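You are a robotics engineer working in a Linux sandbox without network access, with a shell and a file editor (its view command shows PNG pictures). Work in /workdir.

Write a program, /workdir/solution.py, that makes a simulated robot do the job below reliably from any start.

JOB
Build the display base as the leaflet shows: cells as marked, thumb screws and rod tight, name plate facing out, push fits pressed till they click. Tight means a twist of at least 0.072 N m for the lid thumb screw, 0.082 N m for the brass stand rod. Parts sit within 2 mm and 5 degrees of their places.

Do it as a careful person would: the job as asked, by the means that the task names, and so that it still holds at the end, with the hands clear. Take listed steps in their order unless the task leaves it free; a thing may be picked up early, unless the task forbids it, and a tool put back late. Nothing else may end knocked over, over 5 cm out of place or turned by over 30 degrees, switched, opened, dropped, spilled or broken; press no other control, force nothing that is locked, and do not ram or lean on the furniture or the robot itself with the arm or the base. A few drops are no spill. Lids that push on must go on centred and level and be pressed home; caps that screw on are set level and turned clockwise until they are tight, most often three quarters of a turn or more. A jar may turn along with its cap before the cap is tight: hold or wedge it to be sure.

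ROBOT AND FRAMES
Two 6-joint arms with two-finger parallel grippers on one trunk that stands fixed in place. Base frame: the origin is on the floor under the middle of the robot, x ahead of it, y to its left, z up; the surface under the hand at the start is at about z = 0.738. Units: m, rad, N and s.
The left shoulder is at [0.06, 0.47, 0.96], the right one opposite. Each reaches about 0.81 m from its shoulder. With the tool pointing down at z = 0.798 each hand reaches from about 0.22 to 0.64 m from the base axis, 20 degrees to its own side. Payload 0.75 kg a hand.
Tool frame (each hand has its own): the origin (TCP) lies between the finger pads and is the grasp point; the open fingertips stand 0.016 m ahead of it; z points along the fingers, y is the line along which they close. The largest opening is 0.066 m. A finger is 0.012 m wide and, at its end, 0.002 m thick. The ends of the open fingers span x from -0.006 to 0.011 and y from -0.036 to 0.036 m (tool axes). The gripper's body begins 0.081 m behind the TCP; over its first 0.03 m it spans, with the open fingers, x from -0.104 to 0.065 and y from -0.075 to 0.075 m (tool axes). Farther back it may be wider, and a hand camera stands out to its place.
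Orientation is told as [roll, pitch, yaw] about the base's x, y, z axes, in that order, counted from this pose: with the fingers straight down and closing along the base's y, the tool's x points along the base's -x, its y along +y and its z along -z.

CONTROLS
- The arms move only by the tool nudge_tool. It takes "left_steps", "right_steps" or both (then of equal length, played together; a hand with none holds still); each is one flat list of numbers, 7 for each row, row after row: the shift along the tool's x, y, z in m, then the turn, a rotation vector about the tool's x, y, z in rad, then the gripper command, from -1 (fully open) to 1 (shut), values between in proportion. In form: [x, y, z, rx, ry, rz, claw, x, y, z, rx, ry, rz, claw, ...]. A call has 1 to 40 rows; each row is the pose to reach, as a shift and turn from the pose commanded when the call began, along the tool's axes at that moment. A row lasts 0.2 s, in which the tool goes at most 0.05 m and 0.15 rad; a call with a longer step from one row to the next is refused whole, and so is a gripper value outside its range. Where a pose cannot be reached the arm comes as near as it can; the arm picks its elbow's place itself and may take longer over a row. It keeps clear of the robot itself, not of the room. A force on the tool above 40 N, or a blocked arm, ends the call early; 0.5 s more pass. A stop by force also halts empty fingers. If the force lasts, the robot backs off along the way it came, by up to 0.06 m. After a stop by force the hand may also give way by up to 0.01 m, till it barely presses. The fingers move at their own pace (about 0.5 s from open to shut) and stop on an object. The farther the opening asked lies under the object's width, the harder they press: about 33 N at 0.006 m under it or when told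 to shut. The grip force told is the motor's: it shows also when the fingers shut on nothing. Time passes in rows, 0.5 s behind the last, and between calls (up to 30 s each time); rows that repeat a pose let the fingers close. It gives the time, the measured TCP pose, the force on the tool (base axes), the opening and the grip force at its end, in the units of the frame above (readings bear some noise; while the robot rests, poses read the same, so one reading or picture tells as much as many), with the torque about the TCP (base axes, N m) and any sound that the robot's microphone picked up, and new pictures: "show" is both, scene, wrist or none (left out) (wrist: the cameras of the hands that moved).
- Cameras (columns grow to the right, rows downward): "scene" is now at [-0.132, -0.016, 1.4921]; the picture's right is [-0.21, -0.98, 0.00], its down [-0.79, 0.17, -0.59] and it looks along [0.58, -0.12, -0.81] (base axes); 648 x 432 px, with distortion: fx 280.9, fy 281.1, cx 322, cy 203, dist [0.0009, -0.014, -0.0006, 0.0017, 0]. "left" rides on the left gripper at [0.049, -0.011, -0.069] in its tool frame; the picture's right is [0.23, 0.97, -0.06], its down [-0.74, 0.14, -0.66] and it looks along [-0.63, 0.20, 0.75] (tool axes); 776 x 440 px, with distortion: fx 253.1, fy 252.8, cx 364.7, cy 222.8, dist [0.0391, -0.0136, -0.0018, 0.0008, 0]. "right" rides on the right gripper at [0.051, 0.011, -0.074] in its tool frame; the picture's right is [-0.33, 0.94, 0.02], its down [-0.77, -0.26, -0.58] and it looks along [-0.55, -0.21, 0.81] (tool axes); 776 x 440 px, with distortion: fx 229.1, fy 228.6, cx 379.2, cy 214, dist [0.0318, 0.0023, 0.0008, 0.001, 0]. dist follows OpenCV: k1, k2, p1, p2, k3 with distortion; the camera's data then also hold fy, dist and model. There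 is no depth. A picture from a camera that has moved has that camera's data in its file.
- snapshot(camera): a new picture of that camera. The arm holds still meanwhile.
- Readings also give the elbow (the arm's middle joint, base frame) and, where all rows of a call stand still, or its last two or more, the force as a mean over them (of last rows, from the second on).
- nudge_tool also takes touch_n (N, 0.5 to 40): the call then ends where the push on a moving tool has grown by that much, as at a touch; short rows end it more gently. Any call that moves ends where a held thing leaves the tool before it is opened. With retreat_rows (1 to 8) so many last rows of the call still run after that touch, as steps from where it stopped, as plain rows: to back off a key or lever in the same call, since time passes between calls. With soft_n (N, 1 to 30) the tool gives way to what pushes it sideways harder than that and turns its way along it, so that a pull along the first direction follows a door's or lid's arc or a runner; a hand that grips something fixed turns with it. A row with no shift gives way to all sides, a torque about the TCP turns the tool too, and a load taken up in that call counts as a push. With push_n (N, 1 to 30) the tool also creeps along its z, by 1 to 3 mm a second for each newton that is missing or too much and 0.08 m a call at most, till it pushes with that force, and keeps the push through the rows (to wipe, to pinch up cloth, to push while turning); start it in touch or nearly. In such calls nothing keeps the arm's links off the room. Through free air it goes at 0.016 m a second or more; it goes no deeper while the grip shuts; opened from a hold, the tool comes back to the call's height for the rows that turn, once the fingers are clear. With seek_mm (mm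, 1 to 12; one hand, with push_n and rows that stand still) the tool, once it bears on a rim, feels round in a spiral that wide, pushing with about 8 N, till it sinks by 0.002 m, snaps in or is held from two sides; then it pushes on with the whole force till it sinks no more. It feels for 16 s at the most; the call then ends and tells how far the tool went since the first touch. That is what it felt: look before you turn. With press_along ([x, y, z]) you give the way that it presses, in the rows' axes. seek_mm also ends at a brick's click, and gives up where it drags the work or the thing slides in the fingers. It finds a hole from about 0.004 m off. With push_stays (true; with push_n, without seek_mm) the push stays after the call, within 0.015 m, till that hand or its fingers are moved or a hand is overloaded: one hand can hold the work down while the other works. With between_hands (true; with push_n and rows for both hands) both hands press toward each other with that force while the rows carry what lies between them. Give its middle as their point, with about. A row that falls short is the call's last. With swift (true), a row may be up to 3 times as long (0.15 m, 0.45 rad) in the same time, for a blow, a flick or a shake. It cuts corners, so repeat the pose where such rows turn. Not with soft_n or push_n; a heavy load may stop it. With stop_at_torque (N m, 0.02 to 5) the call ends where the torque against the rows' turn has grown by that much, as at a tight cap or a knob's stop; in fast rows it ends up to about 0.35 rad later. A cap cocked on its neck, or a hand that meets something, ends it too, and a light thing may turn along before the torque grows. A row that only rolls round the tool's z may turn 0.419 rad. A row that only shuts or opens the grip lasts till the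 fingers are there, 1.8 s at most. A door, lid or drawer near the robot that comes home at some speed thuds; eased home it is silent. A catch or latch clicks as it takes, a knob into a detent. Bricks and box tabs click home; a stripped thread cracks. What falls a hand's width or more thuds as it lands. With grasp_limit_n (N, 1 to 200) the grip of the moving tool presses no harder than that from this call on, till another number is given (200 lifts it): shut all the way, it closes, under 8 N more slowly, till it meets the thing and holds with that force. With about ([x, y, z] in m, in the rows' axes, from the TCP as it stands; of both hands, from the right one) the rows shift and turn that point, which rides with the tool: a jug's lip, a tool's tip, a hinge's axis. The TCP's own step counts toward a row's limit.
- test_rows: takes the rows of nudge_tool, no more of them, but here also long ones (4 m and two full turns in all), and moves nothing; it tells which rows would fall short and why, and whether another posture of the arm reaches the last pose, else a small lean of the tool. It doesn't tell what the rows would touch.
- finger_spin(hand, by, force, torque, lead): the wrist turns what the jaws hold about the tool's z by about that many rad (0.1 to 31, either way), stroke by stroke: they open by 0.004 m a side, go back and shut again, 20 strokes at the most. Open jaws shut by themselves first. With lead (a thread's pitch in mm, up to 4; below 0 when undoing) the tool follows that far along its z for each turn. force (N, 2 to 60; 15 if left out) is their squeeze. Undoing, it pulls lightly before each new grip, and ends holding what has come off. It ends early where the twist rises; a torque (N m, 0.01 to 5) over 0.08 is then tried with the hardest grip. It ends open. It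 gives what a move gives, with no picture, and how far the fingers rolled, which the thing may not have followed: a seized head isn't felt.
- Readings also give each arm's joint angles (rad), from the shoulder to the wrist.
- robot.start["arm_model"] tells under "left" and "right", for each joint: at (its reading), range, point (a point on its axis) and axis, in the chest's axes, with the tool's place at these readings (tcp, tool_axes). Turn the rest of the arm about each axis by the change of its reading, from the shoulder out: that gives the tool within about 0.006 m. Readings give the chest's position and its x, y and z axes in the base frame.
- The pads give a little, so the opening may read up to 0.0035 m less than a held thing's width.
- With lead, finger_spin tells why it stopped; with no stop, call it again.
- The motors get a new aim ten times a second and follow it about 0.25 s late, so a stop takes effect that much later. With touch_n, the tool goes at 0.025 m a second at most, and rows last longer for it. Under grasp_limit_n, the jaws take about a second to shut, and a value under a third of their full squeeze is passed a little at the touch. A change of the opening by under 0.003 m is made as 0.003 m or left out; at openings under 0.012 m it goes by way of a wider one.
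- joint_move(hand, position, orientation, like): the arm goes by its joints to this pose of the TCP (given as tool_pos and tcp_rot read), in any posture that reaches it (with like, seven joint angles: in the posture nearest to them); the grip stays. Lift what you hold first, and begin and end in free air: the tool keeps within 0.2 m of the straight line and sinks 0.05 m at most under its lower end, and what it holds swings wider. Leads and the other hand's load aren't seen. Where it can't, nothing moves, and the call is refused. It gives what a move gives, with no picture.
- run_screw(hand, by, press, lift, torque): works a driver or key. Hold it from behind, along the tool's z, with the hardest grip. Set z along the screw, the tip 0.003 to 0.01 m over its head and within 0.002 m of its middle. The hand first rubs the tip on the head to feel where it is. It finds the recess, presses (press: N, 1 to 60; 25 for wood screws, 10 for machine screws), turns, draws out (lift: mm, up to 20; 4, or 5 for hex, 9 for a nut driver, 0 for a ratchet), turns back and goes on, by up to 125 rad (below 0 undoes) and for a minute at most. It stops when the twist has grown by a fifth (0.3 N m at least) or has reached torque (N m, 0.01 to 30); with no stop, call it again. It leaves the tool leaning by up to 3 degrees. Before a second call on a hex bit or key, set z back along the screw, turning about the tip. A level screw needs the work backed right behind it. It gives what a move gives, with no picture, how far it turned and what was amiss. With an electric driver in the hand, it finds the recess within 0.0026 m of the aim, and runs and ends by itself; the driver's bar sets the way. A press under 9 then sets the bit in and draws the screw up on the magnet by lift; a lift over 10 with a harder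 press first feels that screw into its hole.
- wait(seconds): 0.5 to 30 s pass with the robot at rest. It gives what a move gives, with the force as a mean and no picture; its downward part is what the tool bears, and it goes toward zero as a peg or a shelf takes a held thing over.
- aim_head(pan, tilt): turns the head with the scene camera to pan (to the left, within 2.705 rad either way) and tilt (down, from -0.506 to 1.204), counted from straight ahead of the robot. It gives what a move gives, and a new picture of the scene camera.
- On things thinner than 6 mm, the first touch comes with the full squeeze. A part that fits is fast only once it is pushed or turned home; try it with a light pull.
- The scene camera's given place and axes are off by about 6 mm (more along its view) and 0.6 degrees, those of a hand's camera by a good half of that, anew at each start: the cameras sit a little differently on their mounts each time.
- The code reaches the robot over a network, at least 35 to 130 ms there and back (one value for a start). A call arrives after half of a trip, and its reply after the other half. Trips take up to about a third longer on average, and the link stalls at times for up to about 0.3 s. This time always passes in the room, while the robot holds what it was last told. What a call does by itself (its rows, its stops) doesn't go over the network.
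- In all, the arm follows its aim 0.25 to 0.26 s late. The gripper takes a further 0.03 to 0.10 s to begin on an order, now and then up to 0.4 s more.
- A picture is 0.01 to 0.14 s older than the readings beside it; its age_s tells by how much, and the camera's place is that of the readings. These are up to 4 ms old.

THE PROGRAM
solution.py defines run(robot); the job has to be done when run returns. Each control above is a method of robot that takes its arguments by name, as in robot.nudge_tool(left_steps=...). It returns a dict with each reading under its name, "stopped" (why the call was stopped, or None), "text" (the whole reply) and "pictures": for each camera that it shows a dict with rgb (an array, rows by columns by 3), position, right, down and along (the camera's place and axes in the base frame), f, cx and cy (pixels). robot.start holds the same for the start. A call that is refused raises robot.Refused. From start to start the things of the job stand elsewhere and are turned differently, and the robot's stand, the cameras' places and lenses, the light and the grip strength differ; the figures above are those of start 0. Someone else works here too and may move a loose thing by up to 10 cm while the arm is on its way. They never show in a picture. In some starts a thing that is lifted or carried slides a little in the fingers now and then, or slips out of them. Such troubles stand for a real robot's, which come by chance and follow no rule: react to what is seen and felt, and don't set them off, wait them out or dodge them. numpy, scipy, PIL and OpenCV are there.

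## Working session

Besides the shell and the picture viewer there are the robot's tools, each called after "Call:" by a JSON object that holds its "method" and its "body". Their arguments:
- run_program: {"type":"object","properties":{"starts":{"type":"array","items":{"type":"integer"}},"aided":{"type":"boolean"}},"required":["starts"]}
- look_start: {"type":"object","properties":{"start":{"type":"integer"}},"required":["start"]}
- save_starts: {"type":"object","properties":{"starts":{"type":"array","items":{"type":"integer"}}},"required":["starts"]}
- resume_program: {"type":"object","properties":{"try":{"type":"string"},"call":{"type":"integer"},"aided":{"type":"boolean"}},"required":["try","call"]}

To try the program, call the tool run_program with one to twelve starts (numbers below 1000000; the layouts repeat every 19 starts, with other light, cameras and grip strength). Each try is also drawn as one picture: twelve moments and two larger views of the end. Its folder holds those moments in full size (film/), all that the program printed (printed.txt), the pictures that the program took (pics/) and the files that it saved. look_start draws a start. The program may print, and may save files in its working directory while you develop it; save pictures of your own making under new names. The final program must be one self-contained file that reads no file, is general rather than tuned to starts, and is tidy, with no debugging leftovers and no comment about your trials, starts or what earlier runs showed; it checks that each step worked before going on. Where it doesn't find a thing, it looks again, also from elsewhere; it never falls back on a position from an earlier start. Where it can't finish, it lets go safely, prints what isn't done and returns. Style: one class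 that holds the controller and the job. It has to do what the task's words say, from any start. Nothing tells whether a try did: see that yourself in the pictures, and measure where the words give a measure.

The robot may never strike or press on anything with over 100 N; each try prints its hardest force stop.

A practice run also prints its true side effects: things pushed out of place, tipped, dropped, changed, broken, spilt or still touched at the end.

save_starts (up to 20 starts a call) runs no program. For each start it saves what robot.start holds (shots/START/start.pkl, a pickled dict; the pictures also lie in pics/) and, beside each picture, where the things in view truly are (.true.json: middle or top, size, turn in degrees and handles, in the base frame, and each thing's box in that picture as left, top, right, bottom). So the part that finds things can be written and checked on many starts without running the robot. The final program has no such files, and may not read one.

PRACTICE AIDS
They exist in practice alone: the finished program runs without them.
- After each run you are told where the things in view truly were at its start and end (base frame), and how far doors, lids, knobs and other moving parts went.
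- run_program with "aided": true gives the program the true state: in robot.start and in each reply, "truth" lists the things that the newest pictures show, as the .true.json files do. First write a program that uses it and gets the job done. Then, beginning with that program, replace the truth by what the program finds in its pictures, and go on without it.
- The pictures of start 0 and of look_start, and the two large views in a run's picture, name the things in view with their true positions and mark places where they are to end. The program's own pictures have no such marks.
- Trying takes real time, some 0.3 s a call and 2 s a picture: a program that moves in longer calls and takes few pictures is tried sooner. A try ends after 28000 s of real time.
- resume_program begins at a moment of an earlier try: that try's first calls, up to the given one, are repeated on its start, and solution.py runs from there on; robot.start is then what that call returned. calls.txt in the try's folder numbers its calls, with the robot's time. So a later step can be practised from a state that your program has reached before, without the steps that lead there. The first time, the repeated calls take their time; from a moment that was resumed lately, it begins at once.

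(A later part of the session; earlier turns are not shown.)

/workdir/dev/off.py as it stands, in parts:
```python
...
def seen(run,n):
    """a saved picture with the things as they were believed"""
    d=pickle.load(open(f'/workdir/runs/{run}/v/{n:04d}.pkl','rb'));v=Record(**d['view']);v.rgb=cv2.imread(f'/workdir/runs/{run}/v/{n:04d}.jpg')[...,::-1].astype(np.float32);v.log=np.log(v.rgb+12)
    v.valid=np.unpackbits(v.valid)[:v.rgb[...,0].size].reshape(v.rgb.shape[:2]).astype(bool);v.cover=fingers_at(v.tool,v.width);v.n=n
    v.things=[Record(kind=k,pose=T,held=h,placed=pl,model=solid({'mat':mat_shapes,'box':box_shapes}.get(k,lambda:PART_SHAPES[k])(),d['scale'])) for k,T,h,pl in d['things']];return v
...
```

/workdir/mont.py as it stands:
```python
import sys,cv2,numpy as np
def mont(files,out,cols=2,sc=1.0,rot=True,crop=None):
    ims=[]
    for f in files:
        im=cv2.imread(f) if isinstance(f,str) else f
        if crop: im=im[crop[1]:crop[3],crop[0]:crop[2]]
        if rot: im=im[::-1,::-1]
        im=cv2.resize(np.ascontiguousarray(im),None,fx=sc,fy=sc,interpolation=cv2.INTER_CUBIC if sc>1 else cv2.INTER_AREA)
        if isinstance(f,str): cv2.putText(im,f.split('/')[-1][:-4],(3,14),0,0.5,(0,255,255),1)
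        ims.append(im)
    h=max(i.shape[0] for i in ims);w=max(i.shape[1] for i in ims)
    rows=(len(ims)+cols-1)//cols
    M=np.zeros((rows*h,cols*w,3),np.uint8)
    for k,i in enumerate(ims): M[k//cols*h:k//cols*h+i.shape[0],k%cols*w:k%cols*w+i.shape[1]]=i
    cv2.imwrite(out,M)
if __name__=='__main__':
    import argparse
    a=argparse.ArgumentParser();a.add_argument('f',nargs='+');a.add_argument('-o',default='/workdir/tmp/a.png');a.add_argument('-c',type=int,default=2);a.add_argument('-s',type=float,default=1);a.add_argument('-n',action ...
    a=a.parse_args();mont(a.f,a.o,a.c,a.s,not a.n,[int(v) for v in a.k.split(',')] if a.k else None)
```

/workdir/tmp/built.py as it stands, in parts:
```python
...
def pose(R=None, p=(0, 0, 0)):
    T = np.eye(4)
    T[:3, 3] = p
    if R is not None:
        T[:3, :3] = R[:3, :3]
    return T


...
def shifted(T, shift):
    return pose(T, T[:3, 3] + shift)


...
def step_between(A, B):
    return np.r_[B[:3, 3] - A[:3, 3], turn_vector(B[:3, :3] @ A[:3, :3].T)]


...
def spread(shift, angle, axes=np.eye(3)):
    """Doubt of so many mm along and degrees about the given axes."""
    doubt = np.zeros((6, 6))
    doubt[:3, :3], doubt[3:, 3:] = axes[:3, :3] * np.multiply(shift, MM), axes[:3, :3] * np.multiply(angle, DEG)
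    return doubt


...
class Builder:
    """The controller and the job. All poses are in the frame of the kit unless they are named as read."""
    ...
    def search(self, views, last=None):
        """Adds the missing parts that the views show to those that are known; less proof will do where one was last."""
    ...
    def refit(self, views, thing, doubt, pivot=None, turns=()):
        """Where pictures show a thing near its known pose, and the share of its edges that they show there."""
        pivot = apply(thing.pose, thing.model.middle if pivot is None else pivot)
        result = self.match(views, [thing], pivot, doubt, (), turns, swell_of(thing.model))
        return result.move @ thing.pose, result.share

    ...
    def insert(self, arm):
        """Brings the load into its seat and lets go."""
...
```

```bash
cd /workdir && cat src/d_*.py && cat dev/off.py dev/rg.sh
```

```text
# ---------------------------------------------------------------- fitting models to pictures

def make_view(picture):
    """A picture freed of its distortion, with its lens, the camera's pose and the things that cover part of it."""
    K = np.array([[picture["f"], 0, picture["cx"]], [0, picture.get("fy", picture["f"]), picture["cy"]], [0, 0, 1]])
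    rgb = np.asarray(picture["rgb"], np.float32)
    rows, columns = rgb.shape[:2]
    u, v = cv2.initUndistortRectifyMap(K, np.array(picture.get("dist", np.zeros(5)), float), None, K,
                                       (columns, rows), cv2.CV_32FC1)
    valid = (u > 2) & (u < columns - 3) & (v > 2) & (v < rows - 3)
    valid[[0, 1, -2, -1]] = valid[:, [0, 1, -2, -1]] = False
    axes = Rotation.from_matrix(np.c_[picture["right"], picture["down"], picture["along"]]).as_matrix()
    rgb = cv2.GaussianBlur(cv2.remap(rgb, u, v, cv2.INTER_LINEAR, borderMode=cv2.BORDER_REPLICATE), (0, 0), 0.6)
    return Record(rgb=rgb, log=np.log(rgb + 12), valid=valid, f=np.diag(K)[:2], centre=K[:2, 2],
                  pose=pose(axes, picture["position"]), cover=[])


def project(view, points):
    seen = apply(inv(view.pose), points)
    return seen[..., :2] / np.maximum(seen[..., 2:], 1e-4) * view.f + view.centre


def rays_through(view, pixels):
    flat = (np.asarray(pixels, float) - view.centre) / view.f
    return unit(np.concatenate([flat, np.ones_like(flat[..., :1])], -1)) @ view.pose[:3, :3].T


def at_pixels(image, pixels):
    rows, columns = image.shape[:2]
    index = (np.clip(pixels[..., 1] + 0.5, 0, rows - 1).astype(np.int32) * columns
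             + np.clip(pixels[..., 0] + 0.5, 0, columns - 1).astype(np.int32))
    return image.reshape(rows * columns, *image.shape[2:]).take(index, axis=0)


def between_pixels(image, pixels):
    return cv2.remap(image, pixels.astype(np.float32), None, cv2.INTER_LINEAR, borderMode=cv2.BORDER_REPLICATE)


def subset(record, chosen):
    return Record(**{name: value[chosen] for name, value in vars(record).items()})


def visible_edges(view, things, others=(), spacing=5.0):
    """Points on those edges of the things that the camera should see, with the change of colour across each."""
    eye, pixel = view.pose[:3, 3], 1 / view.f[0]
    parts = []
    for number, (model, T) in enumerate(things):
        points, tangents, shapes = outline(model, apply(inv(T), eye), spacing * pixel)
        parts.append((apply(T, points), tangents @ T[:3, :3].T, shapes, np.full(len(shapes), number)))
    e = Record(**dict(zip(("point", "tangent", "shape", "thing"), map(np.concatenate, zip(*parts)))))
    e.pixel = project(view, e.point)
    e = subset(e, at_pixels(view.valid, e.pixel))
    ray, far = unit(e.point - eye), norm(e.point - eye)
    side = unit(np.cross(e.tangent, ray))
    along = unit(project(view, e.point + 1e-5 * e.tangent) - e.pixel)
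    e.normal = along[:, ::-1] * (1, -1)
    gain = ((project(view, e.point + side * (far * pixel)[:, None]) - e.pixel) * e.normal).sum(1)
    offsets = np.array([-1.8, -0.25, 0.25, 1.8])[:, None, None] * side * (pixel / (gain + 1e-9))[:, None]
    hits = cast([*things, *others, *view.cover], eye, unit(ray + offsets).reshape(-1, 3))
    depth, stuff, face, thing, shape = (a.reshape(4, -1) for a in hits)
    slack = 0.3 * MM + 1.5 * far * pixel
    own = (thing == e.thing) & ((abs(depth - far) < slack) | (shape == e.shape))
    free = depth > far - np.array([8, 1, 1, 8])[:, None] * slack
    differs = (stuff[1] != stuff[2]) | (face[1] != face[2]) | (abs(depth[1] - depth[2]) > 3 * MM + 2 * slack)
    shown = own[1:3].any(0) & free[1:3].any(0) & (free | own).all(0) & differs
    e.alone = (stuff[0] == stuff[1]) & (stuff[2] == stuff[3]) & (face[0] == face[1]) & (face[2] == face[3])
    e.stuff = stuff[1:3].T
    change = TINTS[stuff[2]] - TINTS[stuff[1]]
    mirrors = (VARIETY[stuff, 0] >= 0.5) | ((stuff == STUFF["brass"]) & (face == 5))
    known = ~mirrors[1:3].any(0) & (norm(change) > 0.75)
    e.change = unit(change) * known[:, None]
    masked = (stuff[1] == stuff[2]) & (stuff[0] != stuff[3])
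    thin = (stuff[1] != stuff[2]) & (stuff[0] == stuff[3])
    return subset(e, shown & ~masked & ~thin)


def edge_strength(difference, change):
    """How much (0 to 1) steps in log colour look like the edges expected; change is zero where any step will do."""
    signed = np.einsum("...k,...k->...", difference, change)
    square = np.where(change.any(-1), np.maximum(signed, 0) ** 2 * 0.25,
                      np.einsum("...k,...k->...", difference, difference))
    return square / (square + np.float32(0.012))


def pixel_flow(view, points, pivot):
    """How the pixels of points move with a shift, and with a turn and a swelling about pivot: n by 2 by 7."""
    seen = apply(inv(view.pose), points)
    axes = view.pose[:3, :3].T
    shift = (axes[:2] - (seen[:, :2] / seen[:, 2:])[..., None] * axes[2]) * (view.f / seen[:, 2:])[..., None]
    return np.concatenate([shift, np.cross((points - pivot)[:, None], shift), shift @ (points - pivot)[..., None]], -1)


def rough_step(seen):
    """Searches the whole range of doubt for the best overlay; the flows are pixels for each standard deviation."""
    random = np.random.default_rng(0)
    chosen = [random.permutation(len(flow))[:200 // len(seen)] for _, _, flow in seen]
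    seen = [(view, subset(edges, some), flow[some]) for (view, edges, flow), some in zip(seen, chosen)]
    across = np.concatenate([np.einsum("nk,nkp->np", e.normal, flow) for _, e, flow in seen])
    power, axes = np.linalg.eigh(across.T @ across / len(across))
    pixels = np.sqrt(np.maximum(power, 1e-9))
    guesses = random.normal(size=(1200, len(power))) * 1.2
    guesses[0] = 0
    for width, keep in ((max(3.0, pixels.max() / 2.5), 40), (max(2.5, pixels.max() / 4), 25), (2.0, 12), (1.5, 1)):
        score = -0.003 * (guesses ** 2).sum(1)
        for view, e, flow in seen:
            spots = (e.pixel + (guesses @ flow.reshape(-1, len(power)).T).reshape(len(guesses), -1, 2)).astype(np.float32)
            arm = (width * e.normal).astype(np.float32)
            steps = (at_pixels(view.log, spots + arm) - at_pixels(view.log, spots - arm)) * np.float32(width ** -0.7)
            score += edge_strength(steps, e.change.astype(np.float32)).sum(1) / len(across)
        best = guesses[np.argsort(-score)[:keep]]
        jitter = (random.normal(size=(500, len(power))) * np.minimum(0.5 * width / pixels, 0.7)) @ axes.T
        guesses = np.r_[best, best[random.integers(keep, size=500)] + jitter * random.uniform(0.2, 1, (500, 1))]
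    return best[0]


def edge_candidates(view, edges, reach):
    """The three best edges within reach (pixels) across each edge point: their offsets and strengths."""
    ticks = np.arange(-reach - 2, reach + 3)
    line = edges.pixel[:, None] + ticks[:, None] * edges.normal[:, None]
    along = (edges.normal[:, ::-1] * (1, -1))[:, None]
    profile = sum(between_pixels(view.rgb, line + k * along) for k in (-1.3, 0, 1.3)) / 3 + 12
    slope = norm(profile[:, 2:] - profile[:, :-2])
    strength = edge_strength(np.log(profile[:, 3:-1] / profile[:, 1:-3]), edges.change[:, None])
    before, here, after = slope[:, :-2], slope[:, 1:-1], slope[:, 2:]
    strength *= (here >= before) & (here > after) & (here > 4)
    offset = ticks[2:-2] + np.clip(0.5 * (after - before) / np.maximum(2 * here - before - after, 1e-6), -0.5, 0.5)
    best = np.argsort(-strength, axis=1)[:, :3]
    return np.take_along_axis(offset, best, 1), np.take_along_axis(strength, best, 1)


def fit(views, things, others, pivot, doubt, spacing=4.0, search=True, swell=0.0):
    """Finds the common move of the things that lays their edges on those of the pictures.

    The columns of doubt are the moves (shift, turn about pivot) of one standard deviation each; the search
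    over their whole range uses the first five views. Things may look larger or smaller by the share swell
    without being taken for nearer or farther. Gives the move as a pose, the share of edges met, how closely
    they are met (0 to 1), their number and the covariance left.
    """
    size = doubt.shape[1] + 1
    state, weight = np.zeros(size), np.eye(size)
    result = Record(move=np.eye(4), share=0.0, closeness=0.0, count=0, covariance=doubt @ doubt.T)
    for reach, blurs in ((0, ()), (6, (3.0, 2.2, 1.6, 1.2)), (3, (1.2, 0.9, 0.7, 0.7)))[0 if search else 1:]:
        placed = [(model, result.move @ T) for model, T in things]
        seen = [(view, visible_edges(view, placed, others, spacing)) for view in (views if reach else views[:5])]
        seen = [(view, edges, pixel_flow(view, edges.point, apply(result.move, pivot)) @ block_diag(doubt, swell))
                for view, edges in seen if len(edges.pixel) >= 6]
        if not seen:
            result.share = result.closeness = 0.0
            return result
        if not reach:
            state = rough_step(seen)
        else:
            rows = [(np.einsum("nk,nkp->np", edges.normal, flow), edges.alone, *edge_candidates(view, edges, reach))
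                    for view, edges, flow in seen]
            across, alone, offsets, strengths = map(np.concatenate, zip(*rows))
            offsets += (across[:, :-1] @ state[:-1])[:, None]
            for blur in blurs:
                misses = offsets - (across @ state)[:, None]
                belief = strengths * np.exp(-0.5 * (misses / blur) ** 2)
                belief *= (np.where(alone, 1, 0.3) / (belief.sum(1) + 0.25) / (1.5 * blur) ** 2)[:, None]
                weight = (across.T * belief.sum(1)) @ across + np.eye(size)
                state = state + np.linalg.solve(weight, across.T @ (belief * misses).sum(1) - state)
            misses, clear = offsets - (across @ state)[:, None], np.minimum(2.5 * strengths, 1)
            result.share, result.count = (clear * (abs(misses) < 1.2)).max(1).mean(), len(misses)
            result.closeness = (clear * np.exp(-misses ** 2)).max(1).mean()
        result.move = stepped(pose(p=pivot), doubt @ state[:-1]) @ pose(p=-pivot)
    result.covariance = doubt @ np.linalg.inv(weight)[:-1, :-1] @ doubt.T
    return result


def swell_of(model):
    """By what share blur and light may change a thing's apparent size."""
    return MM / norm(model.high - model.low)


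def spread(shift, angle, axes=np.eye(3)):
    """Doubt of so many mm along and degrees about the given axes."""
    doubt = np.zeros((6, 6))
    doubt[:3, :3], doubt[3:, 3:] = axes[:3, :3] * np.multiply(shift, MM), axes[:3, :3] * np.multiply(angle, DEG)
    return doubt


"""offline helpers"""
import sys;sys.path.insert(0,'/workdir/dev');sys.path.insert(0,'/workdir')
from mock import *
from mont import mont
m=module()
globals().update({k:v for k,v in vars(m).items() if k[0]!='_'})
U=np.array([1e3,1e3,1e3,57.3,57.3,57.3])
def crop(v,c,half,things=(),others=(),size=300,gamma=1,label='',upright=True):
    """crop round the world point c, half in m"""
    u=project(v,c);h=half*v.f[0]/apply(inv(v.pose),c)[2];k=size/(2*h)
    d=unit(project(v,c+1e-3*UP)-u) if upright else np.array([0,1.])
    R=np.array([[-d[1],d[0]],[-d[0],-d[1]]])
    A=np.c_[k*R,size/2-k*R@u]
    im=cv2.warpAffine(v.rgb[...,::-1].astype(np.float32),A,(size,size),flags=cv2.INTER_CUBIC)
    im=(255*(im.clip(0,255)/255)**gamma).astype(np.uint8)
    if things:
        for p in visible_edges(v,things,others,max(1.2,6/k)).pixel@A[:,:2].T+A[:,2]: cv2.circle(im,tuple(int(round(x*8)) for x in p),5,(0,255,0),-1,cv2.LINE_AA,3)
    cv2.putText(im,label,(3,13),0,.45,(0,255,255),1)
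    return im
def show(ims,cols=4): mont(ims,'/workdir/tmp/a.png',cols,rot=False)
def centre(p): return apply(p.pose,(p.model.low+p.model.high)/2)
def near(V,c,n): return sorted([v for v in V if at_pixels(v.valid,project(v,c)) and cast(v.cover,v.pose[:3,3],unit(c-v.pose[:3,3])[None])[3][0]<0],key=lambda v:norm(v.pose[:3,3]-c))[:n]
def gt(st):
    b,V,P,s=layout(m,st)
    for p,(k,T) in zip(P,pickle.load(open('/workdir/tmp/gt.pkl','rb'))[0][st]): p.pose=T;p.relays=0
    return b,V,P
def state(run,n):
    b=Builder.__new__(Builder);d=pickle.load(open(f'/workdir/runs/{run}/state_{n}.pkl','rb'));d.pop('_truth');vars(b).update(d)
    bp,mp=b.box.pose,b.mat.pose;b.set_scale(b.scale);b.box.pose,b.mat.pose=bp,mp
    for p in b.parts: p.model=solid(PART_SHAPES[p.kind],b.scale);p.relays=getattr(p,"relays",0);p.twists=getattr(p,"twists",[])
    return b
def seen(run,n):
    """a saved picture with the things as they were believed"""
    d=pickle.load(open(f'/workdir/runs/{run}/v/{n:04d}.pkl','rb'));v=Record(**d['view']);v.rgb=cv2.imread(f'/workdir/runs/{run}/v/{n:04d}.jpg')[...,::-1].astype(np.float32);v.log=np.log(v.rgb+12)
    v.valid=np.unpackbits(v.valid)[:v.rgb[...,0].size].reshape(v.rgb.shape[:2]).astype(bool);v.cover=fingers_at(v.tool,v.width);v.n=n
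    v.things=[Record(kind=k,pose=T,held=h,placed=pl,model=solid({'mat':mat_shapes,'box':box_shapes}.get(k,lambda:PART_SHAPES[k])(),d['scale'])) for k,T,h,pl in d['things']];return v
def searched(run,n):
    b=state(run,f's{n}');V=pickle.load(open(f'/workdir/runs/{run}/views_{n}.pkl','rb'))
    for v in V: v.rgb=v.rgb.astype(np.float32);v.log=np.log(v.rgb+12);v.arm=b.arms[v.arm]
    return b,V
#!/bin/bash
# rg.sh RUN from to [exclude] [width]
awk -F'[][]' -v a=$2 -v b=$3 '$2>=a && $2<=b' /workdir/runs/$1/log.txt | grep -Ev "${4:-observe }" | sed 's/  */ /g;s/\[ /[/g;s/ \]/]/g;s/\. / /g;s/\.\]/]/g;s/-0\([] ]\)/0\1/g' | cut -c1-${5:-150}
```

```bash
cd /workdir && bash dev/rg.sh 042_start21 102 148 'observe |follow' 130; echo; bash dev/rg.sh 042_start34 190 248 'observe |follow' 130
```

```text
[102] fit plate 0.81 41 [-0.2 0 0 0 -0.1 0.2] crop 14
[102] LETTERS 1.0 0.031 0.001
[102] PLATE text faces [0 0 1] up [-0.2 -1 0]
[102] PICK plate right cost 4.96 True [0 0 11.3] -4.5 tilt [-27, 60] at [256.9 -121.7 -1.6]
[104] fit plate 0.96 16 [0.7 -0.1 0 0 0 -1] crop 15
[109] fit plate 0.66 119 [0 0.6 0.4 1.1 -0.7 -0.3] crop 16
[111] >> press 2 [253 -133.1 2.7] w 65.8 F [0.7 1.4 2.3]
[112] grip 0.0 -> 57.0 32.9
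[114] held plate 0.95 153 [-0.4 0 -0.7 0.3 0.5 0] crop 17
[116] held plate 0.96 153 [-0.1 0 0 0 0.6 0.1] crop 18
[118] held plate 0.99 151 [-0.1 0 0 0 0.3 0] crop 19
[118] >> above [-0.1 0 12.6 -0.1 0.1 -0.1] w 57.0 F [-1.5 -4.9 3.1] 
[120] >> lowered [-0.7 0.1 5.6 0.6 0.4 -0.1] w 57.0 F [-3.1 -5.3 4.9] 
[121] held plate 0.99 110 [-0.3 0 0.1 0.1 -0.6 0] crop 20
[125] >> rub 2 [2 -1.7 6.4 -0.2 3.5 0.6] w 57.0 F [-2.6 -5.2 5.2] 
[126] >> rub 2 [1.5 -0.8 5.2 -0.1 0.1 -0.2] w 57.0 F [-2.6 -3.8 4.6] 
[126] >> above [1.5 -0.8 5.2 -0.1 0.1 -0.2] w 57.0 F [-2.6 -3.8 4.6] 
[127] >> lowered [-0.9 1 4.9 0.3 0.5 0] w 57.0 F [-3.3 -5.1 5.5] 
[128] held plate 0.98 110 [-0.1 0 0 0.1 -0.6 0] crop 21
[133] >> rub 2 [1.4 -2.2 6.7 -0.2 3.9 0.7] w 57.0 F [-2.8 -4.2 5] 
[134] >> rub 2 [1.4 -1.3 5.4 -0.2 0.2 -0.1] w 57.0 F [-2.3 -4.9 3.4] 
[134] >> above [1.4 -1.3 5.4 -0.2 0.2 -0.1] w 57.0 F [-2.3 -4.9 3.4] 
[135] >> lowered [-2.2 1 5.2 0.3 0.7 0] w 57.0 F [-2.3 -6.6 5.8] 
[136] >> press_home 6 [-2.8 1.8 4.4 0 1.2 -0.1] w 57.0 F [-0.7 -0.9 9.3] 
[137] >> press_home 9 [-2.4 1.4 2.6 0 1.3 0] w 57.0 F [-0.1 -3.3 12.2] 
[138] >> press_home 10 [-2.7 1.6 1.2 -0.2 1.9 -0.2] w 57.4 F [-1.3 -1.4 14.2] 
[139] >> press_home 11 [-2.9 1.7 0.9 0 1.9 -0.1] w 57.4 F [-3.9 -3.3 18] 
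[140] >> press 1 [-2.9 1.4 1 -0.1 1.8 0.1] w 57.4 F [-0.9 0.8 2.7] 
[141] held plate 0.96 112 [1 0 -0.5 -0.6 -1.7 1.9] crop 22
[141] ENTERED True [-3 1.2 2 -1.8 3.2 -1.2] TRUE [-37.3 -37.7 49] yaw -88.0 tilt 5 box [0.434, -0.056] -88.0
[142] grip 63.4 -> 63.3 0.0
[144] grip 50.0 -> 50.4 0.0
[148] fit plate 0.71 151 [-1.6 0.3 0.2 -1.7 0.4 -1] crop 23
[148] SEATED True [-1.6 0 1.1] tilt 1.7 TRUE [-37.3 -36.7 47] yaw -89.0 tilt 8 box [0.434, -0.056] -88.0
[148] PICK plate right cost 0.02 True [0 0 17] 6.5 tilt [0, 0] at [-33.7 -38.5 32]

[190] held plate 0.50 162 [-0.2 0.3 1.3 -1.5 2.7 0.7] crop 37
[190] held plate 0.59 189 [-1 0.2 1.5 -0.9 6 -0.4] crop 38
[192] held plate 0.95 186 [0.2 0.3 0.2 2 -2.9 1.3] crop 39
[194] held plate 0.85 165 [-0.1 0.1 0 -0.1 0.5 0] crop 40
[195] >> above [-0.1 -0.1 12.2 -0.7 -0.1 0] w 56.2 F [2.4 5.9 -2] 
[196] >> lowered [-0.1 -0.1 7.2 0.3 -0.1 0.4] w 56.2 F [0.7 2 5.5] 
[197] held plate 0.96 135 [0.3 -0.5 0 0.9 0.7 0.5] crop 41
[200] >> rub 2 [-0.9 0.3 8.7 -0.3 -3.8 -0.6] w 56.2 F [4.9 11.7 -2.1] 
[201] >> rub 2 [-1.1 -0.7 7.1 0 -0.3 0] w 56.2 F [3.6 10.8 -3.4] 
[201] >> above [-1.1 -0.7 7.1 0 -0.3 0] w 56.2 F [3.6 10.8 -3.4] 
[202] >> lowered [-2 -0.3 7.2 0.4 -0.1 0.3] w 56.2 F [-2 -2.2 6] 
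[203] held plate 0.97 137 [0 0 0 0.1 -0.3 0.1] crop 42
[208] >> rub 2 [-2.9 0.3 8.3 0 -3.4 -0.6] w 56.2 F [3.7 7.5 -3.5] 
[209] >> rub 2 [-2.3 -0.3 7.2 -0.2 0.3 0.1] w 56.2 F [4.8 9.7 -4.7] 
[209] >> above [-2.3 -0.3 7.2 -0.2 0.3 0.1] w 56.2 F [4.8 9.7 -4.7] 
[210] >> lowered [-2.4 -0.4 7 0.2 0.2 0.2] w 56.2 F [-1.9 0.3 4.8] 
[211] >> press_home 6 [-2.5 -0.4 6.6 0.3 -0.2 0.6] w 56.2 F [-4.1 -6.1 10.9] 
[212] >> press_home 9 [-2.7 -0.4 6.2 0.4 -0.1 0.5] w 56.2 F [-2.3 -3.2 12.3] 
[213] >> press_home 11 [-2.7 -0.9 4 0.4 -0.1 0.5] w 56.2 F [-4.3 -5.1 15.8] 
[214] >> press_home 11 [-2.8 -1.6 2.1 0.2 0 0.5] w 56.2 F [-2.5 -1.6 14.8] 
[215] >> press 1 [-4.9 -1.2 2.8 0.3 0.5 0.6] w 56.2 F [2.3 6.2 -1.1] 
[216] held plate 0.94 171 [-3.9 0.2 -2.4 0.8 -1.9 0.1] crop 43
[216] ENTERED False [-4.9 -0.8 7.5 2.2 0.3 -0.1] TRUE [-38.5 -41.5 50] yaw -92.0 tilt 12 box [0.522, -0.02] -95.0
[218] held plate 0.87 189 [-0.3 -0.3 -0.2 0.2 0 0.2] crop 44
[221] >> above [0.1 -1.8 9.7 0 -0.2 0.1] w 56.2 F [-0.9 -2.4 -1.8] 
[222] >> lowered [-1.2 -0.8 7.2 0.4 -0.1 0.1] w 56.2 F [-4.9 -8.2 3.7] 
[223] held plate 0.96 136 [0.4 0.1 0.2 -0.1 -0.9 -0.1] crop 45
[227] >> rub 2 [-0.3 2.2 6.6 -0.4 -3.9 -0.6] w 56.2 F [6.4 10.9 -4.3] 
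[228] >> rub 2 [-2.1 0.5 6.8 -0.2 0.5 -0.1] w 56.2 F [4.4 9.7 -3.7] 
[228] >> above [-2.1 0.5 6.8 -0.2 0.5 -0.1] w 56.2 F [4.4 9.7 -3.7] 
[229] >> lowered [-2.3 0.2 6.7 0.4 0.3 0.1] w 56.2 F [-1.5 -3.8 6] 
[230] held plate 0.96 137 [-0.1 0.1 0 0 0.2 -0.1] crop 46
[233] >> rub 2 [1.3 -1.5 7.9 -0.2 3.6 0.7] w 56.2 F [-3.9 -6.3 4.7] 
[234] >> rub 2 [1.7 -1 6.9 -0.5 -0.2 0] w 56.2 F [-4.2 -7.9 3.5] 
[234] >> above [1.7 -1 6.9 -0.5 -0.2 0] w 56.2 F [-4.2 -7.9 3.5] 
[235] >> lowered [-1.5 0.1 6.9 0.2 0.3 0.2] w 56.2 F [-2.1 -3.8 4.2] 
[236] >> press_home 6 [-1.4 -0.2 6.8 0.3 -0.2 0.5] w 56.2 F [-1.3 -4.3 11.6] 
[237] >> press_home 9 [-1.5 -0.5 6.1 0.2 0 0.2] w 56.2 F [-0.9 -0.7 12.4] 
[238] >> press_home 11 [-1.3 -4 -0.7 -0.1 -0.5 0.3] w 56.2 F [-1.8 -1.3 11.3] 
[239] >> press_home 11 [-1.7 -5.8 -4.3 -0.3 -0.5 0.4] w 55.5 F [-7.7 -9.8 18.5] 
[240] >> press 1 [-1.5 -5.5 -4 -0.3 -0.5 0.3] w 55.5 F [-1.4 -1.6 2.5] 
[241] held plate 0.95 129 [-1.8 0 -1.3 -0.2 -0.4 0.4] crop 47
[241] ENTERED True [-2.2 -5.3 -1.9 0.1 -0.1 -0.1] TRUE [-34.9 -48.2 46] yaw -92.0 tilt 52 box [0.522, -0.02] -95.0
[242] grip 62.6 -> 62.5 0.2
[244] grip 50.0 -> 50.3 0.1
[248] fit plate 0.66 191 [0 -0.2 -1.5 1.1 0 0] crop 48
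[248] SEATED False [0 0.1 -0.6] tilt 1.1 TRUE [-34.4 -77.3 1] yaw -94.0 tilt 90 box [0.522, -0.02] -95.0
[248] SETBACK the plate does not sit in its place place<build
```

```bash
cd /workdir && bash dev/rg.sh 042_start21 271 290 'observe |follow' 150; echo; bash dev/rg.sh 042_start46 118 140 'observe ' 150; tail -12 runs/042_start31/log.txt | cut -c1-200; cat dev/kv.py
```

```text
[271] TOPPLED 2 -1
[271] ===== 1 plate t 914 sim 598
[273] fit plate 0.54 98 [11.3 -3.3 -0.5 -2.4 -1 2.5] crop 53
[273] MOVED plate [4.9 -1.9 -11 -7.5 -26.9 2.2]
[273] LETTERS 1.0 0.024 0.051
[275] fit plate 0.77 66 [-11.5 3.4 -0.4 -0.1 -0.7 -1.5] crop 54
[275] LETTERS -1.0 0.000 0.000
[275] PLATE text faces [0.9 -0.1 0.5] up [-0.5 0.1 0.9]
[275] PICK plate right cost 2.36 False [-24.5 0 17] 0.0 tilt [-3, 0] at [43.6 -95.6 -9.7]
[277] fit plate 0.73 75 [1.5 0.1 0 0 0.1 -2.1] crop 55
[281] fit plate 0.72 177 [0.4 0.1 -2.3 0.4 -1.2 0.1] crop 56
[282] grip 0.0 -> 0.0 23.9
[282] SETBACK the fingers missed the plate pick<fetch<place<build
[283] >> press 0 [32.5 -117.3 5] w 0.0 F [2.8 4 -0.5]
[284] grip 6.0 -> 5.9 0.1

[118] fit plate 0.87 78 [0.1 -0.7 0 -0.1 0 0.1] crop 19
[118] LETTERS 1.0 0.000 0.000
[118] PLATE text faces [0 0 -1] up [1 0 0]
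[118] PICK plate right cost 5.37 True [0 0 11.2] -4.5 tilt [45, -45] at [-130.9 -118.1 1.6]
[119] follow r 13 to [-101.8 -117.8 59] miss [0.5 0.3 0.4 0 0.2 0] F [4.1 4.4 -4.3]
[120] fit plate 0.92 93 [-0.1 -0.1 0 -0.1 -0.1 -0.5] crop 20
[121] follow r 6 to [-100.7 -117.8 31.1] miss [0.4 0 -0.4 0.2 -0.3 0.1] F [-3 -3.7 2.6]
[122] follow r 5 to [-101.4 -118.1 13.6] miss [-0.3 -0.3 0.1 0 0.1 0.3] F [-3.6 -2.1 2.9]
[123] fit plate 0.86 166 [0 -0.2 -1.4 -1.4 -4.5 0.7] crop 21
[124] follow r 13 to [-106 -114.9 14] miss [-1.3 2.7 3.6 0.7 0.5 0.5] F [-4 -5.3 9.3]
[125] >> press 2 [-119.3 -115.4 4.2] w 66.0 F [-0.5 -0.7 3.9]
[126] grip 0.0 -> 56.6 33.2
[127] follow r 7 to [-105.9 -114 58.3] miss [0.4 0.5 -1 -0.3 -0.1 0.1] F [3.2 4.4 -4.9]
[128] held plate 0.89 98 [0.7 0.1 0.5 0.1 3.7 0.3] crop 22
[128] SETBACK the right arm can't reach that far travel<insert<place<build
[128] ENTERED False [-94.5 -78.4 14 67.8 69.6 69.3] TRUE [-119 -114.9 46] yaw 2.0 tilt 90 box [0.441, -0.178] -89.0
[129] follow r 6 to [-105.1 -114.1 93.9] miss [0.6 -0.1 -1 -0.1 -0.1 -0.1] F [-0.8 -0.8 -4.5]
[130] follow r 7 to [-105.6 -118.4 53.9] miss [0.7 -0.8 -1.2 -0.1 -0.1 -0.1] F [-2.7 -3.2 2.5]
[131] held plate 0.92 98 [0 0 0 0.1 0.4 0] crop 23
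[132] follow r 4 to [-107 -117.3 40.1] miss [-0.7 0.3 0 -0.3 -0.2 0] F [-2.2 -4.3 2]
[133] follow r 7 to [-106.5 -117 15.2] miss [-0.2 0.6 1.6 0 0.1 -0.1] F [-3.5 -3.2 4.3]
[134] >> press 0 [-93.5 -81 -32.6 64.7 66.5 70.4] w 56.6 F [-0.1 -0.6 -0.8] 
[135] grip 62.8 -> 62.6 0.5
[136] follow r 6 to [-106.1 -116.7 48.9] miss [-0.1 0.5 -1.1 -0.1 0 -0.2] F [3.2 4.4 -4.3]
[137] follow r 9 to [-71 -145.9 124.5] miss [-0.3 0.5 -0.4 -0.3 -0.1 0] F [3.9 4.1 -1.8]
[139] follow r 17 to [-108.8 -106 134.8] miss [-0.1 -0.1 0.1 -0.1 0 0.2] F [-5.8 -7.8 -0.9]
  File "solution.py", line 19, in f
    except Setback as e: b.say(e);b.recover(False)
                                  ~~~~~~~~~^^^^^^^
  File "/workdir/runs/042_start31/built.py", line 2090, in recover
    self.seek(part.kind, apply(part.pose, part.model.middle))
    ~~~~~~~~~^^^^^^^^^^^^^^^^^^^^^^^^^^^^^^^^^^^^^^^^^^^^^^^^
  File "/workdir/runs/042_start31/built.py", line 2006, in seek
    self.search(self.look_round(self.nearest_arm(np.mean(points, 0)), points, distance, lowest=lowest), point)
    ~~~~~~~~~~~^^^^^^^^^^^^^^^^^^^^^^^^^^^^^^^^^^^^^^^^^^^^^^^^^^^^^^^^^^^^^^^^^^^^^^^^^^^^^^^^^^^^^^^^^^^^^^^
TypeError: Dev.search() takes 2 positional arguments but 3 were given

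saved 107
"""kv.py RUNNO kind half-mm start:call... : crops round a part, bare and with the believed edges"""
import sys;sys.path.insert(0,'/workdir/dev')
from off import *
half=float(sys.argv[3])*MM;A=[];B=[]
for n in sys.argv[4:]:
    r,n=n.split(':');run=sys.argv[1]+'_start'+r
    n=max(k for k in (int(os.path.basename(f)[:4]) for f in glob.glob(f'/workdir/runs/{run}/v/*.pkl')) if k<=int(n))
    v=seen(run,n);c=min((centre(t) for t in v.things if t.kind==sys.argv[2]),key=lambda c:norm(c-v.tool[:3,3]));size=min(380,1500//min(len(sys.argv)-4,5))
    A.append(crop(v,c,half,size=size,gamma=.75,label=r+':'+str(n)));B.append(crop(v,c,half,[(t.model,t.pose) for t in v.things],size=size,gamma=.75))
show(A if os.environ.get('BARE') else A+B,min(len(A),5))
```

```bash
cd /workdir && cat > tmp/pl1.py <<'E'
import glob,re,sys
for r in sys.argv[1:]:
  for f in sorted(glob.glob(f'runs/{r}_*/log.txt')):
    on=False;out=[]
    for l in open(f):
        if '=====' in l: on=' plate ' in l
        if not on: continue
        if 'PICK plate' in l: out.append('| pick'+re.search(r'tilt (\[.*?\])',l)[1].replace(' ',''))
        m=re.search(r'>> (lowered|rub \d+|press_home \d+) \[(.*?)\]',l)
        if m:
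            v=m[2].split()
            if len(v)==6: out.append({'l':'L','r':'r','p':'p'}[m[1][0]]+v[2])
        m=re.search(r'(ENTERED|SEATED) (\w)',l)
        if m: out.append(m[1][0]+m[2])
        m=re.search(r'fit plate (\S+) (\d+)',l)
        if m and out and out[-1]=='ET': out.append(f'({m[1]},{m[2]})')
    if out: print(f[5:-8],' '.join(out))
E
python tmp/pl1.py 030 031 032 033 034 035 036 037 038 039 040 042 | cut -c1-260
```

```text
030_start10 | pick[1,0]
030_start2 | pick[1,0] L-1.3 ST ST
030_start3 | pick[7,7]
030_start4 | pick[8,7] | pick[-1,0]
030_start5 | pick[-8,-7] L5.7 ST ST
030_start6 | pick[1,0]
030_start7 | pick[0,0] L7.5 ST ST
030_start9 | pick[1,0] L7.2 ST ST
035_start19 | pick[0,0] L6.5 r3.5 r2.6 p2.4 p2.5 p2.5 p2.5 p2.4 p1.9 p-1.8 p-2.8 ST
035_start20 | pick[0,0] L6.9 r2.1 p-1.4 p-1.4 p-1.4 p-1.5 p-1.7 p-1.7 p-2. p-3.6 ST
035_start22 | pick[8,7] L-0.3 p-0.3 p-0.3 p-0.3 p-0.3 p-0.3 p-0.8 p-1. ST
035_start30 | pick[0,0] L-2.6 p-4.3 ST
035_start32 | pick[-8,-7] L0.6 p-1.1 p-1.1 p-1.1 p-1.1 p-1.1 p-1.1 p-1.1 p-1.8 ST
035_start33 | pick[0,0] L-2. p-2. p-2. p-2.1 p-2. p-2.1 p-2.2 p-4. ST
035_start34 | pick[22,22] L-0.5 p-0.6 p-0.6 p-0.7 p-0.6 p-1. p-1. p-3.7 ST
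036_start21 | pick[0,0] | pick[-45,45] | pick[-1,0] | pick[-45,45] | pick[44,-45] | pick[-51,38] | pick[45,-45] | pick[-49,45] | pick[-31,60] L0.5 p0.4 p0. p-3.2 ET (0.97,162) ST
036_start24 | pick[-7,-7] L6.4 r5.5 r2.1 L0.3 p-0.6 p-1.3 p-2.9 ET (0.82,155) ST
036_start25 | pick[1,0] | pick[-1,0] | pick[-45,45] L-1.1 p-1.3 p-1.5 p-1.6 ET (0.98,130) ST
036_start31 | pick[0,0] L6.8 r5.7 r1.6 L-0.9 p-0.9 p-1.1 p-1.2 ET (0.96,163) ST
036_start36 | pick[0,0] L-1.1 p-1.6 p-1.7 p-1.7 ET (0.88,152) ST
036_start37 | pick[0,0] L-1.3 p-1.7 p-1.7 p-1.8 ET (0.91,163) ST
036_start38 | pick[0,0] L3.9 r5.9 r3.3 L-1.8 p-2.1 p-2.1 p-2.1 ET (0.94,164) ST
039_start39 | pick[0,0] L-2. p-2. p-2. p-2.2 ET (0.98,181) ST
039_start42 | pick[0,0] L-2.7 p-2.8 p-2.8 p-2.8 ET (0.88,162) ST
039_start45 | pick[0,0] L2.9 r7.4 r4.1 L2.4 p1.9 p1.8 p1.8 ET (0.87,154) SF ST
039_start46 | pick[0,0] L0.8 p0.1 p0.1 p0. ET (0.94,150) ST
039_start47 | pick[0,0] L3. r7.8 r5.5 L-1.5 p-1.6 p-1.7 p-1.7 ET (0.95,201) ST
039_start51 | pick[-8,-7] L5.8 r3.4 r-0.3 L-1.3 p-1.3 p-1.3 p-1.3 ET (0.93,153) ST
039_start52 | pick[0,0] L-1.8 p-1.9 p-1.9 p-1.9 ET (0.83,151) ST
040_start53 | pick[22,22] L7.8 r7.4 r4.9 L0.2 p-0.1 p-0.1 p-0. ET (0.96,152) SF SF | pick[15,15] L0.8 p-0.8 p-0.8 p-0.9 p-1. ET (0.98,96) ST
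040_start58 | pick[0,0] L3.7 r5.8 r4.9 L-2.1 p-3.2 ET (0.99,165) ST ST | pick[0,0] L-2.4 p-2.8 p-2.8 p-2.8 ET (0.99,130) ST
040_start60 | pick[7,7] L-0.7 p-1.5 p-1.5 p-1.5 ET (0.94,120) ST ST | pick[1,0] L-0.5 p-0.9 p-1. p-1. ET (1.00,114) ST
040_start61 | pick[-7,-7] L-1.4 p-1.7 p-1.7 p-1.7 ET (0.96,191) ST ST | pick[-1,0] L6.5 r8.1 r5.8 L4.5 r5.9 r3.7 L-1.8 p-1.8 p-1.8 p-1.8 ET (0.98,148) ST
040_start63 | pick[-1,0] L3.8 r5.4 r1.7 L-1.7 p-1.7 p-1.7 p-1.6 ET (0.96,196) ST ST | pick[0,0] L8.8 r6.9 r5.1 L2. p2.1 p2.1 p2.1 ET (0.97,144) ST
040_start64 | pick[-8,-7] L4.8 r9.3 r7.6 L3.5 r4.8 r0.7 L-2.5 p-3. p-3. p-3. ET (0.98,147) ST ST | pick[-7,-7] L-0.8 p-1.7 p-1.8 p-1.8 ET (0.99,122) ST
040_start65 | pick[1,0] L2.1 p-0.4 p-0.7 p-0.8 p-0.8 ET (1.00,111) ST ST | pick[0,0] L-0.3 p-0.3 p-0.3 p-0.4 ET (0.84,146) ST
040_start67 | pick[0,0] L-1.9 p-1.8 p-1.8 p-1.9 ET (0.98,130) ST ST | pick[-1,0] L-0. p-0. p-0. p-0.1 ET (0.96,143) ST
042_start21 | pick[-27,60] L5.6 r6.4 r5.2 L4.9 r6.7 r5.4 L5.2 p4.4 p2.6 p1.2 p0.9 ET (0.71,151) ST | pick[0,0] | pick[-15,-15] | pick[-45,45] ET (0.99,78) | pick[-1,0] L-0.7 p-1.1 p-1.1 p-1.2 ET (0.96,150) ST | pick[0,0] | pick[-3,0]
042_start34 | pick[-36,52] ET (0.99,100) | pick[23,22] L-1.8 p-1.8 p-2. p-2. ET (0.99,155) ST | pick[-15,-15] | pick[35,-52] L7.2 r8.7 r7.1 L7.2 r8.3 r7.2 L7. p6.6 p6.2 p4. p2.1 EF L7.2 r6.6 r6.8 L6.7 r7.9 r6.9 L6.9 p6.8 p6.1 p-0.7 p-4.3 ET (0.66,191) SF SF
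042_start46 | pick[7,8] | pick[45,-45] EF
042_start47 | pick[1,0] | pick[-15,-15] | pick[-45,45] L-0.1 p-0.1 p-1.7 p-1.8 p-1.8 ET (0.96,147) SF SF
042_start83 | pick[-33,60] L-0.7 p-0.7 p-0.9 p-1. ET (0.97,134) ST | pick[-7,-7]
```

```bash
cd /workdir && export OMP_NUM_THREADS=1 OPENBLAS_NUM_THREADS=1 && cat > tmp/pl2.py <<'E'
import sys;sys.path.insert(0,'/workdir/dev')
from off import *
import re
np.set_printoptions(precision=1,suppress=True)
for r in sys.argv[1:]:
  for f in sorted(glob.glob(f'runs/{r}_*/log.txt')):
    run=f[5:-8];L=open(f).read().splitlines()
    ns=sorted(int(os.path.basename(x)[:4]) for x in glob.glob(f'runs/{run}/v/*.pkl'))
    for a,l in zip(L,L[1:]):
        if 'SEATED' in l and 'fit plate' in a:
            n=int(l[1:l.index(']')]);V=[seen(run,k) for k in [k for k in ns if k<=n][-2:]]
            b=Builder.__new__(Builder);th=V[-1].things;b.mat,b.box,*b.parts=th;b.arms={}
            lid=[t for t in th if t.kind=='lid'][0];p=[t for t in th if t.kind=='plate'][0];u=p.model.unit
            goal=lid.pose@pose(p=np.array((-37,-40,5))*u);out=[]
            for d,turns in ((spread((.6,.6,1.83),(7,7,1)),()),(spread((2,.6,3),(7,7,1)),()),(spread((2,.6,3),(7,7,1)),np.outer((-7*DEG,7*DEG),goal[:3,1]))):
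                p.pose=shifted(goal,.83*MM*UP);T,sh=b.refit(V,p,d,np.zeros(3),turns);out.append('%.2f %s'%(sh,(step_between(goal,T)*U)[[0,2,3,4]]))
            print(run[:3],run[9:],n,l.split()[2][0],*out,re.search(r'yaw \S+ tilt (\d+)',l)[1] if 'TRUE' in l else '',sep=' | ')
E
python tmp/pl2.py 036 039 040 042 | sed 's/  */ /g'
```

```text
036 | 21 | 740 | T | 0.98 [-0.1 -0.7 4.5 -0.1] | 0.98 [-0.1 -0.7 4.5 -0.1] | 0.98 [-0.1 -0.7 4.9 -0.1] | 7
036 | 24 | 742 | T | 0.90 [-0.4 -1.1 0.4 -0.2] | 0.89 [-0.8 -1.3 0.3 0.2] | 0.92 [-0.7 -1.3 0.2 0.2] | 0
036 | 25 | 584 | T | 0.96 [-0. -0. 0.3 -0.3] | 0.97 [-0.1 -0.1 0.2 -0.3] | 0.96 [-0.1 -0. 0.2 -0.4] | 0
036 | 31 | 615 | T | 0.96 [-0.3 -0.6 -0.9 -0.3] | 0.96 [-0.4 -0.6 -0.9 -0.1] | 0.96 [-0.4 -0.6 -0.8 -0.2] | 0
036 | 36 | 603 | T | 0.89 [-0.6 -1.9 -0.8 -0.3] | 0.90 [-0.7 -1.8 -0.6 -0.1] | 0.89 [-0.6 -1.9 -0.6 -0.2] | 0
036 | 37 | 609 | T | 0.93 [-1.2 -1.9 -0.3 0.4] | 0.92 [-1.3 -1.9 -0.9 0.4] | 0.94 [-1.3 -1.9 -0.3 0.5] | 0
036 | 38 | 626 | T | 0.94 [-1. -3.1 -0.7 0.2] | 0.93 [-1.1 -3. -0.9 0.3] | 0.95 [-1.1 -3. -0.8 0.2] | 0
039 | 39 | 714 | T | 0.97 [ 0. -1.1 -0.9 0. ] | 0.97 [ 0. -1.1 -0.9 0. ] | 0.97 [-0. -1.1 -0.5 0. ] | 0
039 | 42 | 573 | T | 0.89 [-0. -0.9 0.4 0. ] | 0.89 [-0. -0.9 0.4 0.1] | 0.94 [-0. -1. 0.8 -0. ] | 0
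039 | 45 | 642 | F | 0.91 [-1. 2.9 -0. 7.5] | 0.95 [-3.3 3.4 0.4 7.5] | 0.95 [-3.4 3.5 0.8 7.5] | 8
039 | 45 | 649 | T | 0.98 [-0. 1. 0.5 -1.1] | 1.00 [-1.4 3.2 0.1 2.4] | 1.00 [-2.1 4. 0.1 4.7] | 8
039 | 46 | 704 | T | 0.94 [-0.3 -1.3 -0.5 0.1] | 0.93 [-0.4 -1.3 -0.5 0.2] | 0.93 [-0.4 -1.4 -0.2 0.2] | 0
039 | 47 | 615 | T | 0.97 [-1.1 -1.9 0.2 0. ] | 0.97 [-1.1 -1.9 -0.6 0. ] | 0.98 [-1.1 -1.9 0.1 0. ] | 0
039 | 51 | 590 | T | 0.92 [ 0.1 -1. 0.1 -0. ] | 0.91 [ 0.1 -1.1 0.1 -0.1] | 0.91 [ 0. -1.2 0.4 -0.2] | 0
039 | 52 | 612 | T | 0.95 [-0.9 -1.7 -0.3 0.3] | 0.90 [-0.9 -1.6 -0.7 0.3] | 0.97 [-1. -1.7 -0.4 0.3] | 0
040 | 53 | 132 | F | 0.95 [-0.3 1.2 5.7 -0.3] | 0.95 [-0.6 1.2 5.7 0.2] | 0.96 [-0.6 1.2 5.6 0.3] | 7
040 | 53 | 139 | F | 0.94 [-0.1 0. 4.2 -0.3] | 0.95 [-0.7 -0.3 4.2 -0.2] | 0.96 [-0.7 -0.3 4.3 -0.1] | 7
040 | 53 | 181 | T | 0.96 [ 0.1 -1. -1.8 0.2] | 0.96 [ 0.3 -1.1 -1.4 -0.1] | 0.95 [ 0.3 -1.2 -0.9 -0.1] | 0
040 | 58 | 115 | T | 0.99 [ 0.3 -1.9 0.1 -0.3] | 0.99 [ 0.3 -1.9 -0.6 -0.4] | 0.98 [ 0.4 -1.9 -0.1 -0.4] | 0
040 | 58 | 122 | T | 0.97 [ 0.2 0.3 0.3 -0. ] | 0.95 [ 0.6 0.2 0.2 -0.3] | 0.95 [ 0.5 0.2 0.1 -0.3] | 0
040 | 58 | 163 | T | 0.98 [-0.1 -0.5 0.2 -0.1] | 0.98 [-0.1 -0.6 0.1 -0. ] | 0.98 [-0.2 -0.6 0.3 0. ] | 0
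040 | 60 | 103 | T | 1.00 [ 0. -1.2 0.3 -0.4] | 1.00 [ 0. -1.2 0.2 -0.4] | 0.99 [-0. -1.2 0.5 -0.4] | 0
040 | 60 | 110 | T | 0.97 [-0.1 -1.4 -0.1 0.2] | 0.97 [-0. -1.4 -0.3 0.2] | 0.96 [-0.2 -1.4 -0.2 0.3] | 0
040 | 60 | 150 | T | 0.99 [-0.5 -0.8 -1.3 0.3] | 0.98 [-0.5 -0.8 -1.6 0.4] | 0.99 [-0.6 -0.8 -1.4 0.4] | 0
040 | 61 | 109 | T | 0.96 [-0. -2.4 -2.8 0.2] | 0.97 [-0. -2.4 -4. 0.2] | 0.96 [-0. -2.4 -3.4 0.2] | 0
040 | 61 | 116 | T | 0.90 [-0.5 -4.2 -4.2 -0.2] | 0.89 [-0.5 -4.2 -4.2 -0.1] | 0.88 [-0.5 -4.3 -3.7 -0.1] | 0
040 | 61 | 171 | T | 0.96 [-0.3 -4. -4.6 0.1] | 0.95 [-0.4 -4. -4.6 0.1] | 0.96 [-0.3 -4. -3.7 0.1] | 0
040 | 63 | 116 | T | 0.97 [-0.3 -0.4 -0.6 0. ] | 0.97 [-0.4 -0.4 -0.7 0.2] | 0.97 [-0.4 -0.4 -0.7 0.2] | 0
040 | 63 | 123 | T | 0.98 [-0.2 -1.1 -1.4 0. ] | 0.98 [-0.3 -1.1 -1.5 0.1] | 0.98 [-0.3 -1.1 -1.7 0.1] | 0
040 | 63 | 170 | T | 0.91 [-0.2 -1.7 -2.2 0.4] | 0.92 [-0.2 -1.7 -2.1 0.4] | 0.91 [-0.2 -1.8 -1.2 0.5] | 0
040 | 64 | 141 | T | 0.96 [ 0.4 -1.5 -3.4 -0.2] | 0.96 [ 0.4 -1.5 -3.9 -0. ] | 0.97 [ 0.4 -1.5 -3.5 -0.2] | 0
040 | 64 | 148 | T | 0.98 [ 0.2 -0.1 -0.8 0.3] | 0.98 [ 0.3 -0.1 -0.8 0.1] | 0.98 [ 0.3 -0.1 -1.1 0. ] | 0
040 | 64 | 191 | T | 0.86 [ 0.2 -2.3 -1.6 -0.5] | 0.85 [ 0.2 -2.4 -2.2 -0.1] | 0.85 [ 0.2 -2.5 -1.3 -0.2] | 0
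040 | 65 | 108 | T | 0.99 [ 0. -1.1 -0.6 -0.1] | 0.99 [ 0. -1.1 -0.6 -0.1] | 1.00 [-0. -1.1 -0.5 -0.2] | 0
040 | 65 | 115 | T | 0.98 [-0.1 -1. -1.4 0.1] | 0.98 [-0.1 -1. -1.2 0.3] | 0.99 [-0.1 -1.1 -1.4 0.1] | 0
040 | 65 | 156 | T | 0.98 [-0.1 0.8 1.3 -0.4] | 0.99 [-0.2 0.8 1.3 -0.2] | 0.98 [-0.2 0.8 1.1 -0.3] | 0
040 | 67 | 110 | T | 0.97 [-0.2 -2.5 -2.1 0.1] | 0.97 [-0.2 -2.4 -2.6 0.2] | 0.96 [-0.1 -2.5 -2.3 0.2] | 0
040 | 67 | 117 | T | 0.93 [-0.1 0.5 -0.6 0.1] | 0.94 [-0.3 0.5 -0.5 0.3] | 0.95 [-0.4 0.5 -0.3 0.6] | 0
040 | 67 | 158 | T | 0.96 [-0.1 -0.2 -0.3 0.2] | 0.96 [-0.2 -0.2 -0.3 0.4] | 0.98 [-0.2 -0.3 -0.3 0.4] | 0
042 | 21 | 148 | T | 0.71 [-1.6 0.6 -2.2 1.5] | 0.91 [-3.8 2.9 -0.1 8.2] | 0.89 [-3.8 2.9 0.3 8.3] | 8
042 | 21 | 257 | T | 0.97 [-0.4 -1.3 -2.4 -0.1] | 0.96 [-0.4 -1.3 -2.5 0. ] | 0.96 [-0.4 -1.3 -2.5 -0.1] | 0
042 | 34 | 161 | T | 0.97 [ 0.3 -1.4 -2.2 0.1] | 0.97 [ 0.4 -1.4 -2.2 -0. ] | 0.99 [ 0.4 -1.4 -1.8 0. ] | 0
042 | 34 | 248 | F | 0.65 [-0.1 -0.4 0.7 -0.9] | 0.98 [ 0.6 -11.9 6.8 -0. ] | 0.00 [ 0.1 -15. 0.8 -0.1] | 90
042 | 34 | 255 | F | 0.92 [ 0.2 -7.1 13.4 0.6] | 0.98 [ -0.3 -11.3 7. 0.2] | 0.98 [ -0.3 -11.3 7.4 0.1] | 90
042 | 47 | 160 | F | 0.99 [ 0.4 -1.9 -0.7 -0.1] | 0.99 [ 0.4 -1.9 -0.9 -0. ] | 0.99 [ 0.4 -2. -0.8 -0.1] | 4
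042 | 47 | 167 | F | 0.97 [ 0.3 -0.8 0.3 -0.5] | 0.97 [ 0.3 -0.8 -0.6 -0.4] | 0.97 [ 0.3 -0.9 -0.1 -0.5] | 4
042 | 83 | 140 | T | 0.98 [-0.3 -1. -1.9 -0.1] | 0.99 [-0.4 -1.1 -2. 0.2] | 0.99 [-0.5 -1.1 -2. 0.3] | 0
```

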